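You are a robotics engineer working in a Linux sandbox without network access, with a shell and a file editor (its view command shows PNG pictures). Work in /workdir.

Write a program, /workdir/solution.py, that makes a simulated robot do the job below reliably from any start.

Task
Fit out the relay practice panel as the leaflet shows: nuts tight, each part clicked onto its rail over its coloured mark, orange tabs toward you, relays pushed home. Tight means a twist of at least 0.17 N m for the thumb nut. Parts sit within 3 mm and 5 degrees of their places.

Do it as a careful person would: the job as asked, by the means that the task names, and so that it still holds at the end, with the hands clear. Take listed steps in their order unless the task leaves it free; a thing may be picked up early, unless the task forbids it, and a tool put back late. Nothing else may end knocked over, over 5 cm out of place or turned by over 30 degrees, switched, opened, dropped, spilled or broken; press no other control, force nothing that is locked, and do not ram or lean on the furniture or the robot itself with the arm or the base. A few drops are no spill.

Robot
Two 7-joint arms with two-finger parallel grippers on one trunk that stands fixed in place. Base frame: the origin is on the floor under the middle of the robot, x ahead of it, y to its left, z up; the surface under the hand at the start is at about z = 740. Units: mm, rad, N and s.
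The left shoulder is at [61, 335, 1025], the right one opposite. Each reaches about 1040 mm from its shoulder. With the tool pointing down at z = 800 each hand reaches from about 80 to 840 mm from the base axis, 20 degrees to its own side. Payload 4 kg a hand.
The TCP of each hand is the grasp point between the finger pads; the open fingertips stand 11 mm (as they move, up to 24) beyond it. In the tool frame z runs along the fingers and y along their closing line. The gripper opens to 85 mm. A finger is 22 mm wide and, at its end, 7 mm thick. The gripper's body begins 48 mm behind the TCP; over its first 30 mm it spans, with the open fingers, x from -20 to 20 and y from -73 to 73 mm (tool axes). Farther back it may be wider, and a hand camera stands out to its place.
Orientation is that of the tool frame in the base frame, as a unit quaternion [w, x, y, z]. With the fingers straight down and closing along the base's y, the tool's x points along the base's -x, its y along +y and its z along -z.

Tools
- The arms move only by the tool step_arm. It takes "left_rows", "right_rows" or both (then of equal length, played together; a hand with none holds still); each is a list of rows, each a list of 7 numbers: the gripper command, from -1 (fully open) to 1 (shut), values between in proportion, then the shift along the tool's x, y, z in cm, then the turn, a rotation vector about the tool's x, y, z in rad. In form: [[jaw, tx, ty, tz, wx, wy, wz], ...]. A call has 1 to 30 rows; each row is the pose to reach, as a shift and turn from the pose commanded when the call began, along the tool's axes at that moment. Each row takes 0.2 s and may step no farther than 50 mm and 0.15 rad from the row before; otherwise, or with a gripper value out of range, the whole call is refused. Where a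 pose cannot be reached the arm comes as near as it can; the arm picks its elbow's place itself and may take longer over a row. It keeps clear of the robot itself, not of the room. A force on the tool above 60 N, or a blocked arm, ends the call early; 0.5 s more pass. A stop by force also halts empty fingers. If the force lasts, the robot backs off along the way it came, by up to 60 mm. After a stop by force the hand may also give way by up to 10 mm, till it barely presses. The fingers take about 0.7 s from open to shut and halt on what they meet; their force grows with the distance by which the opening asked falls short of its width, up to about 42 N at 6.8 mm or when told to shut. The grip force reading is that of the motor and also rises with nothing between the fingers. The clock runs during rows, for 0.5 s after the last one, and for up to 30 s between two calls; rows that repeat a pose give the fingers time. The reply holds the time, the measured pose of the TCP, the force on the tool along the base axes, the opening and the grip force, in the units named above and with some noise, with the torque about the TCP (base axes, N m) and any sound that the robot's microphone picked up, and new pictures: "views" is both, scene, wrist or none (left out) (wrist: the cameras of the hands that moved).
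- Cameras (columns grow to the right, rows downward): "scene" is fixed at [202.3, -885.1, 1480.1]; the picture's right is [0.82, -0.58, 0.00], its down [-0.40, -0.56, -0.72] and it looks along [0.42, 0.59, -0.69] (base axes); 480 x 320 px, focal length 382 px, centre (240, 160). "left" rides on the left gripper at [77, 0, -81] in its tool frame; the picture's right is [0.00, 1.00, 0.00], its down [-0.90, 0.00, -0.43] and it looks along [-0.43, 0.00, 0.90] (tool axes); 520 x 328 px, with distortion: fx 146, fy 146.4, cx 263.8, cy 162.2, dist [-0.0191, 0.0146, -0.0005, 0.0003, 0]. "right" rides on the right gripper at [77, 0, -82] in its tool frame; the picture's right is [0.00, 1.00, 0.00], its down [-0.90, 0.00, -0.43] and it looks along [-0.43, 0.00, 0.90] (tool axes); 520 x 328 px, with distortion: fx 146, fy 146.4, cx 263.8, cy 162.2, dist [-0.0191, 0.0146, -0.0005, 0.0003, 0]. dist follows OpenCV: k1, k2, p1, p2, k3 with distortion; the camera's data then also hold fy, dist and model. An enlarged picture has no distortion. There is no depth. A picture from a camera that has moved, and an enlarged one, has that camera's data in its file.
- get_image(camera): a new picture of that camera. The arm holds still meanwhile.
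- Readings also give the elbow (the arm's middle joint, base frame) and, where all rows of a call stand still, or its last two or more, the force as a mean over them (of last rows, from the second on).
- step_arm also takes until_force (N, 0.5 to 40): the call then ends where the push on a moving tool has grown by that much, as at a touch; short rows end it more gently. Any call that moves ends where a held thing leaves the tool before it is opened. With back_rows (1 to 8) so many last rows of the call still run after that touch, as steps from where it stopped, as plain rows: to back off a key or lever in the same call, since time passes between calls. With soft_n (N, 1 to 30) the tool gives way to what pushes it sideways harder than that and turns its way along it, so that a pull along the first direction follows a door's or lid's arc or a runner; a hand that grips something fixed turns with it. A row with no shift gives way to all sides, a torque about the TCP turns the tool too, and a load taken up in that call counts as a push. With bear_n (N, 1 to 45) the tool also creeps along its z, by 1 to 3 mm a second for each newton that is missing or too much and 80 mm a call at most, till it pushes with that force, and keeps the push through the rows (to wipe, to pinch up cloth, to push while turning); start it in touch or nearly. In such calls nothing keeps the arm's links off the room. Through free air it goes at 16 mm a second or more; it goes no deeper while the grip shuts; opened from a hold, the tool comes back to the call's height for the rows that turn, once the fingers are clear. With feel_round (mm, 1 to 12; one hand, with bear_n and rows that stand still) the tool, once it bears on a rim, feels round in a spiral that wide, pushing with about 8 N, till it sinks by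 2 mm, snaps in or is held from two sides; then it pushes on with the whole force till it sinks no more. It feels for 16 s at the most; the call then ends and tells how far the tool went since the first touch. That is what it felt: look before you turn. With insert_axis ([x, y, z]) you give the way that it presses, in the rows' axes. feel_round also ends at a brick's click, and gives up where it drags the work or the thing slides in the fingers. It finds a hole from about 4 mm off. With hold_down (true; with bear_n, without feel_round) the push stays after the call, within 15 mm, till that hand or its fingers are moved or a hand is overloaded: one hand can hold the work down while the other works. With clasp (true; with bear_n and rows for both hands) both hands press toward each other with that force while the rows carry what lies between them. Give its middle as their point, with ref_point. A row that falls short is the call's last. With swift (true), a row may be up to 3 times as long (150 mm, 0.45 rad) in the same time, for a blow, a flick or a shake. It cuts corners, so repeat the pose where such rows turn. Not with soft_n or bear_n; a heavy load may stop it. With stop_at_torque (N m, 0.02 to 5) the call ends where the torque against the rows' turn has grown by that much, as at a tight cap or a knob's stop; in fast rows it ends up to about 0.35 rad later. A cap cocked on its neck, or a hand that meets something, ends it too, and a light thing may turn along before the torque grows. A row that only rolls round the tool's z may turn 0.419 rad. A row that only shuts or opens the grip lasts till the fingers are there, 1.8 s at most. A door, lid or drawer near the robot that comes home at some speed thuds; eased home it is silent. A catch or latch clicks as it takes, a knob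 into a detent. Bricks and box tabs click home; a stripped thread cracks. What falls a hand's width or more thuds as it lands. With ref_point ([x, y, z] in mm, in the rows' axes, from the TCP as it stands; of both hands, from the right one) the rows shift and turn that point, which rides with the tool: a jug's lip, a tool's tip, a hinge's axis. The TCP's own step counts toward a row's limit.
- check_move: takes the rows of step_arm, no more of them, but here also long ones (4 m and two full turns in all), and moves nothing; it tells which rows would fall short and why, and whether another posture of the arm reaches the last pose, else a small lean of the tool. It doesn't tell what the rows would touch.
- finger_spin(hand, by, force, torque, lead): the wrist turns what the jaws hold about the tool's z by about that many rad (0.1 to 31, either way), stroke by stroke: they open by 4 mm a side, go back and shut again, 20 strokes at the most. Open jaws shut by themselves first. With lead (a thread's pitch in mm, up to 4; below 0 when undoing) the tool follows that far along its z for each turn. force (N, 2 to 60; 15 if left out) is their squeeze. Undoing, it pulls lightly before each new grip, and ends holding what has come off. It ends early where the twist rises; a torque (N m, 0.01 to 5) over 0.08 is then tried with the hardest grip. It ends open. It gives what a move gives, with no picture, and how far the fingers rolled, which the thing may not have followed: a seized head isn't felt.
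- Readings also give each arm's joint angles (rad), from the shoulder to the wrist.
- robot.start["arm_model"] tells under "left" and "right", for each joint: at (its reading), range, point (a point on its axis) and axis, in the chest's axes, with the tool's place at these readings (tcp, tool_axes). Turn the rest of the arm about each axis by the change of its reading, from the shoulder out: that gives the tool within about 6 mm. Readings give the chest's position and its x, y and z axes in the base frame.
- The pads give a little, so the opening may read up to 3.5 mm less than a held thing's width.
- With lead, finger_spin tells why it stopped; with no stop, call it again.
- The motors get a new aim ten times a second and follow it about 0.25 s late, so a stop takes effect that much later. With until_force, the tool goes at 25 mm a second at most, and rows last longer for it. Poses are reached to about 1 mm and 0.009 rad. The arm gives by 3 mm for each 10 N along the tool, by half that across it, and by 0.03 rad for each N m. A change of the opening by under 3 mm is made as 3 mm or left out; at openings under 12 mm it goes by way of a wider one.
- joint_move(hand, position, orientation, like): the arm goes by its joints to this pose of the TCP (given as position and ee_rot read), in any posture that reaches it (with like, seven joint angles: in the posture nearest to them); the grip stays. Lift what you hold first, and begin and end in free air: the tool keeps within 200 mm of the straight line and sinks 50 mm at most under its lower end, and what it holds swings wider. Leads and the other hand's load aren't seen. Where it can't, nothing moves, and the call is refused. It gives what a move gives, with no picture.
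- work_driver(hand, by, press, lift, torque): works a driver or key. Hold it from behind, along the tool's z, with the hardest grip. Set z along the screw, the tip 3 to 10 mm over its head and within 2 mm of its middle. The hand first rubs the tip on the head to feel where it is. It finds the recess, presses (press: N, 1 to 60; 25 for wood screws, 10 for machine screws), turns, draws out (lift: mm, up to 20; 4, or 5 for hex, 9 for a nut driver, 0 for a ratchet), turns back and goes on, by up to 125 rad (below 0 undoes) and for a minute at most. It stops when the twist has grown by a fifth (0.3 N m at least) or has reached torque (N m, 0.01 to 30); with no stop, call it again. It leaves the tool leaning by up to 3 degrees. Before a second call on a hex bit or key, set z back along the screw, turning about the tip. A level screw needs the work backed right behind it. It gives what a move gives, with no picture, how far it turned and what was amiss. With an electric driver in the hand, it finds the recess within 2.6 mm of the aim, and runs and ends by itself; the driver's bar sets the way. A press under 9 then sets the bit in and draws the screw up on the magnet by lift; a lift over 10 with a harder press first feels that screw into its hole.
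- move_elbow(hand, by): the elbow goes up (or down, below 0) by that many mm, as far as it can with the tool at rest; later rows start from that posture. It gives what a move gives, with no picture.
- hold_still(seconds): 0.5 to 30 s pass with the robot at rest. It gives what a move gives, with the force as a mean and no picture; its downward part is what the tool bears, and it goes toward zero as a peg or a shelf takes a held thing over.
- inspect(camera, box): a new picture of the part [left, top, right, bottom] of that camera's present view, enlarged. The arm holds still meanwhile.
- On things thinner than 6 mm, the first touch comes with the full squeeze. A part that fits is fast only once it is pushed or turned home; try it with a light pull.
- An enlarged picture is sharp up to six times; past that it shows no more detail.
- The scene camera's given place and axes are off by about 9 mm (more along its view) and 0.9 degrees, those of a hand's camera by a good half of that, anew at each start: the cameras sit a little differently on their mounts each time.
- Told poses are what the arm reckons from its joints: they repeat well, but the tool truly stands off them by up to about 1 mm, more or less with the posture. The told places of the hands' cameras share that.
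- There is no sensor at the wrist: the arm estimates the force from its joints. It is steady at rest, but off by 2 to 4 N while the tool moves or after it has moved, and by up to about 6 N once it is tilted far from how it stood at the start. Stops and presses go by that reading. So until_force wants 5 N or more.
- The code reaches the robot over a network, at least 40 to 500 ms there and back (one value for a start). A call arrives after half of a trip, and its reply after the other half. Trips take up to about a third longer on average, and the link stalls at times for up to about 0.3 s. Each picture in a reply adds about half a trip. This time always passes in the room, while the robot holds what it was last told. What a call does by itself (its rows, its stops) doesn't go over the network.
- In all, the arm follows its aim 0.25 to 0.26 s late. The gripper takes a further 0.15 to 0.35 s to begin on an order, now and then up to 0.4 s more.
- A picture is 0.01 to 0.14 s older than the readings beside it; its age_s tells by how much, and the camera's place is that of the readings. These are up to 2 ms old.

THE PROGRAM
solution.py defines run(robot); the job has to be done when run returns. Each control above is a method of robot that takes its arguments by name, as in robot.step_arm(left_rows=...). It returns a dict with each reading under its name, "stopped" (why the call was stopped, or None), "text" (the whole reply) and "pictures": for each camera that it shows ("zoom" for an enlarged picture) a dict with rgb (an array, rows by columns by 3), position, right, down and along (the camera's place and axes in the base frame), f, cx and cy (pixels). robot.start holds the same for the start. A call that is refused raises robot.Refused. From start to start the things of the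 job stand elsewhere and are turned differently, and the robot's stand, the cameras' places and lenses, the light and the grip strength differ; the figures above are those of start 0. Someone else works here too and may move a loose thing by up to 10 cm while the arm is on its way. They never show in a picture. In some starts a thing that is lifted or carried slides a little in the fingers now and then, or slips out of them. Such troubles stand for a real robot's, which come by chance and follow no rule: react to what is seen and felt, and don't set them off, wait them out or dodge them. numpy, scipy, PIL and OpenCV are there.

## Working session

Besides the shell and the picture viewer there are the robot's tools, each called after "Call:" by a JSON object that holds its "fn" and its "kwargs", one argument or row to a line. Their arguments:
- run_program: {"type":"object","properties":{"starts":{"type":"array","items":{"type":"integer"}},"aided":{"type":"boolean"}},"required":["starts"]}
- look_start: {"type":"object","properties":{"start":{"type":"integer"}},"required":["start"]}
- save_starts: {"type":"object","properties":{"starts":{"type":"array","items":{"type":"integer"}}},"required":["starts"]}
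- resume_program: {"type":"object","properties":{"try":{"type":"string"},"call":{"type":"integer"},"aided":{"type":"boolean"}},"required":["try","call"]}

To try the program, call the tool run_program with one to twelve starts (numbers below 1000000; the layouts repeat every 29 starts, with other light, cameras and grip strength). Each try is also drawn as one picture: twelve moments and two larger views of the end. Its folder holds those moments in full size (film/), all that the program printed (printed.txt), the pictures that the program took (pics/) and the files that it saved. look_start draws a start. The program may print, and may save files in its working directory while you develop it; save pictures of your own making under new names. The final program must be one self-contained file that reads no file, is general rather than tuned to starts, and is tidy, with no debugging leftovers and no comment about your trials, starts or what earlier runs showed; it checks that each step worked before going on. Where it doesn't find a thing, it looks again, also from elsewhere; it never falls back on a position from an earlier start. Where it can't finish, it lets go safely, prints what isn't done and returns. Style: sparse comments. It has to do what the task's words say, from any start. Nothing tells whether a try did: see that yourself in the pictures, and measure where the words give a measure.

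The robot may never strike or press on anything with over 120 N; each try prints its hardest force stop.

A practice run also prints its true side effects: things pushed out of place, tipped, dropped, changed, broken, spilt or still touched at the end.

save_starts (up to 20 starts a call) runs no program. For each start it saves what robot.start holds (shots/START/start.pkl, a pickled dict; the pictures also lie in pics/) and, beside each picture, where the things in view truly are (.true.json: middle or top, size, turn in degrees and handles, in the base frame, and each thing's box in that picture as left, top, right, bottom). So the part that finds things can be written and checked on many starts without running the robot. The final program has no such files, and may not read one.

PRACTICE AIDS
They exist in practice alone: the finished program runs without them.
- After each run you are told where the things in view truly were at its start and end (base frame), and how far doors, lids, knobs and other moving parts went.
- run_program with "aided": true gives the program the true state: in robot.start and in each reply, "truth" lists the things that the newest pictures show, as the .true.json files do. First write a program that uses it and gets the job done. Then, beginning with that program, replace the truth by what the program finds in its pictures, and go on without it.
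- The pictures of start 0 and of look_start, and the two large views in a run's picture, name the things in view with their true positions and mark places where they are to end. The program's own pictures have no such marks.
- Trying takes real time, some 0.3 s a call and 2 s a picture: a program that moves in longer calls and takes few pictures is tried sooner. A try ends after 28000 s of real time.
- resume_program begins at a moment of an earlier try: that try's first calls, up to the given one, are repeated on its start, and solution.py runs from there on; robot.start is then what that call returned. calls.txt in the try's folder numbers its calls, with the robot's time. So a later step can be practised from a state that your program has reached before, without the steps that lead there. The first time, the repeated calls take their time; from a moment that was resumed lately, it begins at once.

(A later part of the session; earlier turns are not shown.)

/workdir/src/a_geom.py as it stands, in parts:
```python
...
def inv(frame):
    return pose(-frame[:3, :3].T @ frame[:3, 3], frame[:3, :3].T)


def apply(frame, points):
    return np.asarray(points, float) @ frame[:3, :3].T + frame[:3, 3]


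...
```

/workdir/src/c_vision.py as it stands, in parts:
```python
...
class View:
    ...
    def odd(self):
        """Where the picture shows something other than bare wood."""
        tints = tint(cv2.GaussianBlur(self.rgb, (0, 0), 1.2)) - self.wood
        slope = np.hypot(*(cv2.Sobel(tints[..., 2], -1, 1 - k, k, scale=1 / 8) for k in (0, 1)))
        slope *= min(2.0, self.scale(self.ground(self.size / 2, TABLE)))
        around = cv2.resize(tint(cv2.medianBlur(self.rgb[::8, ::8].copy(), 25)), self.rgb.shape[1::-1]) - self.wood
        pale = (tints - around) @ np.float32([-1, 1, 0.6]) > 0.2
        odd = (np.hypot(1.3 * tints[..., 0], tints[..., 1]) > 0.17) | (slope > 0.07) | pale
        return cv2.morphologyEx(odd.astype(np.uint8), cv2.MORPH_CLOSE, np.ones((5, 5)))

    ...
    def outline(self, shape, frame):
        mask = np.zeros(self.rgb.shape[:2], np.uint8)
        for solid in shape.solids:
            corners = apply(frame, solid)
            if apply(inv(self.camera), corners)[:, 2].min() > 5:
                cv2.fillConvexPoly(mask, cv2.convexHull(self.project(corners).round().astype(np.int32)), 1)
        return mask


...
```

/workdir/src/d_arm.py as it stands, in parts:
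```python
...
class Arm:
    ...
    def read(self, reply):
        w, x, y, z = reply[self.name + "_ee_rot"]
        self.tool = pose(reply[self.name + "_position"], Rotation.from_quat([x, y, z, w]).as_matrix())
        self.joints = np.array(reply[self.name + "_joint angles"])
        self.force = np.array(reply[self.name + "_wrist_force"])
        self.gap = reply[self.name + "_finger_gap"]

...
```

View /workdir/v/a.png

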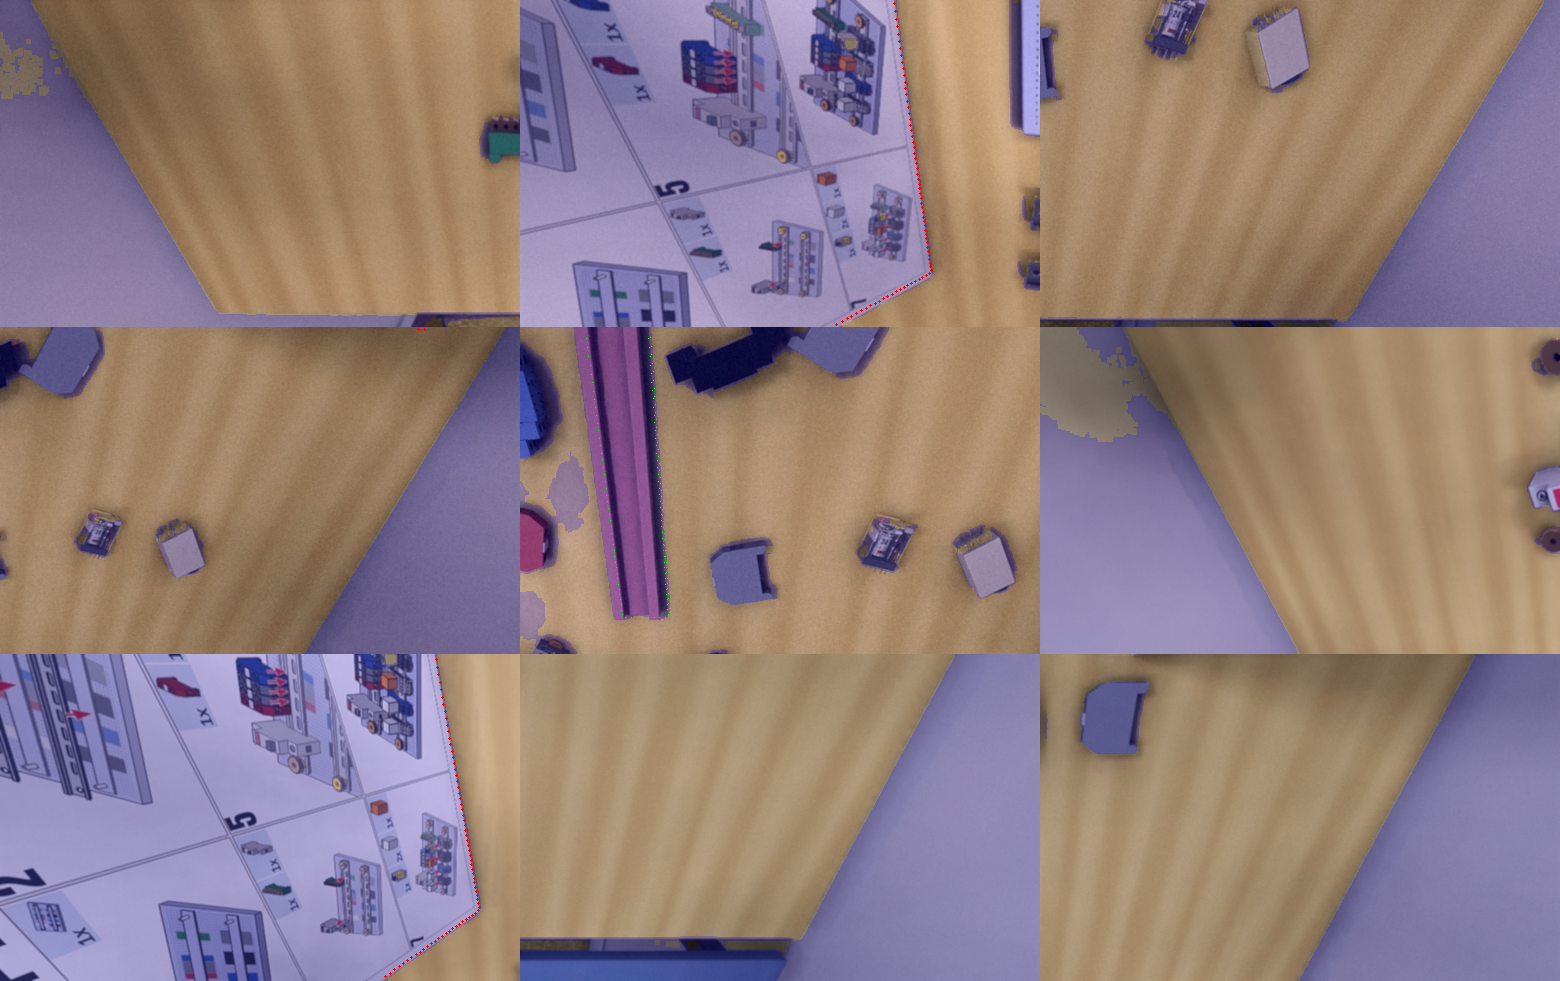

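```bash
cd /workdir; python3 - <<'EOF'
p='src/c_vision.py'; s=open(p).read()
s=s.replace('''            if apply(inv(self.camera), corners)[:, 2].min() > 5:
                cv2.fill''','''            depths = apply(inv(self.camera), corners)[:, 2] - 5
            cuts = [(a * far - b * near) / (far - near) for a, near in zip(corners, depths) if near <= 0
                    for b, far in zip(corners, depths) if far > 0]
            if depths.max() > 0:
                corners = np.vstack([corners[depths > 0], *cuts])
                cv2.fill''')
s=s.replace("pale = (tints - around) @ np.float32([-1, 1, 0.6]) > 0.2","pale = ((tints - around) @ np.float32([(-1, 1, 0.6), (-1, 1, 0)]).T > (0.2, 0.09)).all(2)")
open(p,'w').write(s)
EOF
export OMP_NUM_THREADS=1; python3 g21.py 0 > /tmp/a.txt 2>&1 & python3 g21.py 1; wait; cat /tmp/a.txt; grep channel runs/019*/log.txt | cut -c10-90
```

```text
start0 2 7 ['0.76/0.84', '0.63/0.75', '0.69/0.73'] [0.8, 0.5] [(12.0, 'thumb nut'), (13.0, 'grey base')] left [([714.0, 290.0], 6)]
start11 1 6 ['0.51/0.71', '0.64/0.69', '0.56/0.68'] [1.2, 0.3] [(12.0, 'circuit breaker'), (12.0, 'clear relay')] left [([636.0, -358.0], 14), ([632.0, -330.0], 10)]
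start20 2 6 ['0.74/0.77', '0.70/0.80', '0.70/0.74'] [1.0, 0.7] [(13.0, 'grey base'), (13.0, 'thumb nut')] left [([760.0, 312.0], 12)]
start3 2 16 ['0.52/0.59', '0.51/0.61', '0.44/0.52'] [1.2, 1.5] [(13.0, 'thumb nut'), (13.0, 'thumb nut')] left [([786.0, -354.0], 16)]
start5 2 21 ['0.63/0.69', '0.53/0.63'] [0.5, 0.4] [(12.0, 'thumb nut'), (12.0, 'thumb nut')] left [([490.0, -254.0], 26), ([648.0, -36.0], 15)]
start7 2 8 ['0.36/0.45', '0.73/0.82', '0.67/0.71'] [1.3, 0.6] [(13.0, 'circuit breaker'), (13.0, 'thumb nut')] left 
start10 2 7 ['0.49/0.53', '0.71/0.82', '0.70/0.74'] [1.3, 1.2] [(6.0, 'circuit breaker'), (12.0, 'thumb nut')] left [([610.0, -70.0], 16)]
start15 2 7 ['0.49/0.67', '0.71/0.76', '0.57/0.67'] [0.6, 1.2] [(10.0, 'clear relay'), (12.0, 'thumb nut')] left [([508.0, -402.0], 16), ([566.0, -448.0], 24)]
start26 2 8 ['0.40/0.52', '0.52/0.60', '0.54/0.57'] [1.0, 0.4] [(11.0, 'thumb nut'), (12.0, 'thumb nut')] left [([560.0, 440.0], 6), ([568.0, 442.0], 6), ([576.0, 444.0], 6), ([584.0, 446.0], 6), ([594.0, 448.0], 6), ([600.0, 450.0], 6)]
start4 2 19 ['0.67/0.73', '0.62/0.76'] [0.6, 1.1] [(12.0, 'circuit breaker'), (12.0, 'thumb nut')] left [([490.0, -154.0], 26)]
start6 2 7 ['0.62/0.64', '0.58/0.69', '0.65/0.69'] [1.7, 1.2] [(11.0, 'thumb nut'), (12.0, 'thumb nut')] left [([690.0, 322.0], 7)]
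start8 2 19 ['0.63/0.71', '0.63/0.67'] [0.5, 0.5] [(12.0, 'thumb nut'), (13.0, 'clear relay')] left [([446.0, 300.0], 8), ([490.0, -316.0], 26)]
start0/log.txt:  78   102 identify [ 590. -388.] 1 -> channel 0.76 [ 587.6 -389.5
start10/log.txt:  76    75 identify [ 540. -190.] 1 -> channel 0.49 [ 542.1 -188.
start11/log.txt:  77    84 identify [ 592. -286.] 1 -> channel 0.52 [ 596.6 -286.
start15/log.txt:  77    85 identify [ 590. -238.] 1 -> channel 0.49 [ 595.6 -239.
start20/log.txt:  77    78 identify [ 640. -340.] 1 -> channel 0.74 [ 637.8 -341.
start26/log.txt:  77    91 identify [ 440. -238.] 1 -> channel 0.40 [ 445.4 -238.
start3/log.txt:  76   106 identify [ 490. -288.] 1 -> channel 0.29 [ 494.8 -286.8
start4/log.txt:  78    82 identify [ 490. -188.] 1 -> channel 0.29 [ 494.3 -190.9
start5/log.txt:  78    91 identify [ 490. -286.] 1 -> channel 0.29 [ 494.5 -285.8
start6/log.txt:  76    88 identify [ 640. -388.] 1 -> channel 0.62 [ 637.6 -388.2
start7/log.txt:  78    93 identify [ 540. -190.] 1 -> channel 0.36 [ 546.4 -191.3
start8/log.txt:  78    94 identify [ 490. -340.] 1 -> channel 0.29 [ 494.3 -340.8
```

```bash
cd /workdir; cat src/t_e2.py | cut -c1-220; cut -c1-330 runs/011_start0/printed.txt | tail -14; cat src/t_e3.py | cut -c1-200;  cut -c1-200 runs/012_start0/printed.txt | head -24
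```

```text
def run(robot):
    L,R=patch(robot)
    P=L.plate
    T=shift(479,271,740)@turn(z=1.5)
    G=grip((0,1,0),(0,0,-1),(0,0,8.5),24)
    L.asked=45
    go(L,shift(z=70)@T@G); L.set_gap(45)
    vs=[L.look(apply(T,(0,0,9)),30)]
    T,sc=fit(NUT,T,vs,(20,20,.01,1e-4,1e-4,1e-4)); print('nut',T[:3,3],sc); draw(vs[0],[(NUT,T)])
    r=L.glide(T@G,60); brief(L,r,'down')
    r=L.set_gap(0); brief(L,r,'shut')
    r=L.glide(shift(z=80)@L.aim); 
    goal=P@shift(-STUD_X,RAIL_Y,0)@turn(z=1.5)
    r=L.glide(shift(z=60)@goal@G,150); r=L.glide(shift(z=26)@goal@G,60,settle=2); brief(L,r,'over')
    H=L.tool@inv(G)
    vs=[L.look(apply(H,(0,0,0)),25)]
    H2,sc=fit(NUT,H,vs,(20,20,.05,1e-4,1e-4,1e-4)); print('held',offset(H,H2)*(1,1,1,57,57,57),sc)
    for v in vs: draw(v,[(NUT,H2)]+[(STUD,P@shift(*s)) for s in STUDS])
    v=L.look(apply(H,(0,0,-20)),70); P2,k=fit_dots(P,[v],FREE); print('plate',offset(P,P2)*(1,1,1,57,57,57),k)
    goal=P2@inv(P)@goal
    G=inv(H2)@vs[0].tool
    r=L.glide(shift(z=23)@goal@G,30,settle=2)
    r=L.glide(shift(z=2)@goal@G,8,until_force=5); brief(L,r,'touch'); print(offset(goal,L.tool@inv(G)))
    r=L.rest(); brief(L,r)
    draw(L.look(apply(goal,(0,0,15)),25))
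    for k in range(6):
        t=time.time()
        r=L.call('finger_spin',hand='left',by=31,lead=1.0,torque=0.25); brief(L,r,'spin');  print(offset(goal,L.tool@inv(G)),time.time()-t)
        draw(L.look(apply(goal,(0,0,15)),25))
        if r['stopped'] or k==3: break
    L.aim=L.tool
    r=L.set_gap(45); r=L.glide(shift(z=70)@L.aim)
down t=62.4 [479.3 271.1 772.3] F [-0.4 -0.7  1.3] T [0.26, -0.22, 0.1] gap 44.9 0.0 {}
shut t=64.2 [479.3 271.2 772.5] F [-0.3 -0.6  1.4] T [0.27, -0.2, 0.09] gap 22.1 41.4 {}
over t=70.6 [408.3 -50.2 819.3] F [ 0.6 -0.8  1.7] T [0.27, 0.03, -0.06] gap 22.1 41.8 {}
held [-0.03 -0.06 -0.    0.   -0.   -0.  ] 0.6029839784619229
plate [-0.15 -0.09  0.05 -0.04 -0.04 -0.03] 191
touch t=76.2 [408.2 -50.2 802.9] F [1.5 0.7 1.1] T [0.08, 0.24, -0.08] gap 22.1 42.1 {'stopped': "stopped in row 12 (left hand): the force on the tool changed by as much as was asked; the commanded pose now lies on the row's line, as far along as the tool got"}
[-0.37  0.33  9.78  0.   -0.    0.  ]
 t=77.5 [408.2 -50.2 802.9] F [1.6 0.5 0.6] T [0.06, 0.24, -0.05] gap 22.1 41.6 {}
spin t=139.7 [408.5 -49.9 801.3] F [ 0.5 -0.9 -0.5] T [0.22, 0.08, 0.01] gap 34.3 0.0 {'fingers rolled': 15.533, 'strokes': 6}
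[ 0.22  0.42  8.18  0.    0.01 -2.97] 59.31597113609314
spin t=212.0 [407.7 -49.  798.9] F [-1.   0.4  0.9] T [0.17, -0.14, -0.06] gap 34.3 0.1 {'fingers rolled': 15.708, 'strokes': 6}
[ 1.5   0.91  5.78  0.01  0.   -2.97] 65.9038815498352
spin t=261.2 [407.4 -49.2 798.3] F [ 0.7 -1.4  0.3] T [0.34, 0.12, -0.09] gap 34.3 0.1 {'stopped': 'the twist at the wrist rose to the torque asked for', 'fingers rolled': 6.51, 'strokes': 5}
[ 0.81  1.02  5.18  0.   -0.   -0.23] 50.09066104888916
def run(robot):
    L,R=patch(robot)
    P=L.plate
    def plate():
        nonlocal P
        v=L.look(L.tool[:3,3]*(1,1,0)+(0,0,760),90); P2,_=fit(PLATE,P,[v],reach=5); P2,k=fit_dots(P2,[v],FREE); print('   plate',offset(L.plate,P2)*(1,1,1,57,57,57),k); P=P2
    L.asked=45; plate()
    G=grip((0,1,0),(0,0,-1),(0,0,9),24)
    goal=P@shift(-STUD_X,RAIL_Y,4)@turn(z=1.5)
    L.glide(shift(z=20)@goal@G);L.glide(goal@G,40); r=L.set_gap(0); brief(L,r)
    for k in range(8):
        r=L.glide(L.aim@turn(z=0.04),settle=3); print(k,r['left_torque'],L.force,[l for l in r['text'].split('\n') if not l.startswith(('left','right','chest','clock'))])
    r=L.set_gap(45); brief(L,r); L.glide(shift(z=70)@L.aim); plate()
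    G=grip((0,1,0),(0,0,-1),(0,0,-1),35)
    goal=P@shift(0,RAIL_Y,STRIP)@turn(z=PI)
    L.glide(shift(z=60)@goal@G); L.set_gap(50); L.glide(goal@G,40); r=L.set_gap(0); brief(L,r)
    A=inv(P)@L.aim
    for k in range(4):
        r=L.play([shift(y=-3*(k*3+j+1))@P@turn(z=-.07*(k*3+j+1))@A for j in range(3)]); brief(L,r,'turn')
    r=L.set_gap(50); L.glide(shift(z=70)@L.aim)
   plate [-0.21  0.15  0.24 -0.07 -0.01 -0.07] 308
 t=272.0 [408.5 -50.  798.1] F [ 0.5 -0.9  0. ] T [0.37, 0.09, -0.37] gap 23.5 41.9 {}
0 [0.32, 0.06, -0.13] [ 0.6 -0.8  0.1] []
1 [0.31, 0.15, -0.17] [ 1.1 -0.8 -0.2] []
2 [0.15, -0.06, -0.29] [-0.2  0.2  0.5] []
3 [0.24, -0.04, -0.29] [-0.1 -0.8 -0.2] []
4 [0.17, 0.22, -0.19] [ 0.8 -0.7  0.3] []
5 [0.15, 0.21, -0.13] [-0.7 -0.4  1.9] []
6 [0.23, 0.34, -0.06] [-0.1  0.1  2.5] []
7 [0.19, 0.1, -0.02] [-0.9  0.5  2.9] []
 t=286.4 [408.4 -49.8 798.1] F [-0.6 -0.4  1.4] T [0.14, -0.04, -0.19] gap 45.1 0.1 {}
   plate [ 0.06  0.29  0.28 -0.08  0.01 -0.17] 281
 t=298.7 [514.4 -27.  785.9] F [ 0.6  1.9 -0.5] T [0.25, -0.08, -0.16] gap 34.8 41.4 {}
turn t=300.1 [524.3 -35.5 785.8] F [-0.4  0.  -1.2] T [0.29, -0.18, 0.25] gap 35.3 41.4 {}
turn t=301.6 [534.7 -45.1 785.8] F [2.8 0.8 0.2] T [0.09, 0.36, 0.26] gap 35.3 41.3 {}
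turn t=303.0 [543.2 -57.8 786. ] F [-1.8  0.3  1.5] T [-0.1, 0.01, 0.17] gap 35.3 41.6 {}
turn t=304.4 [552.5 -70.4 786.1] F [-0.3  3.3  1.1] T [-0.03, 0.21, 0.17] gap 35.3 42.1 {}
```

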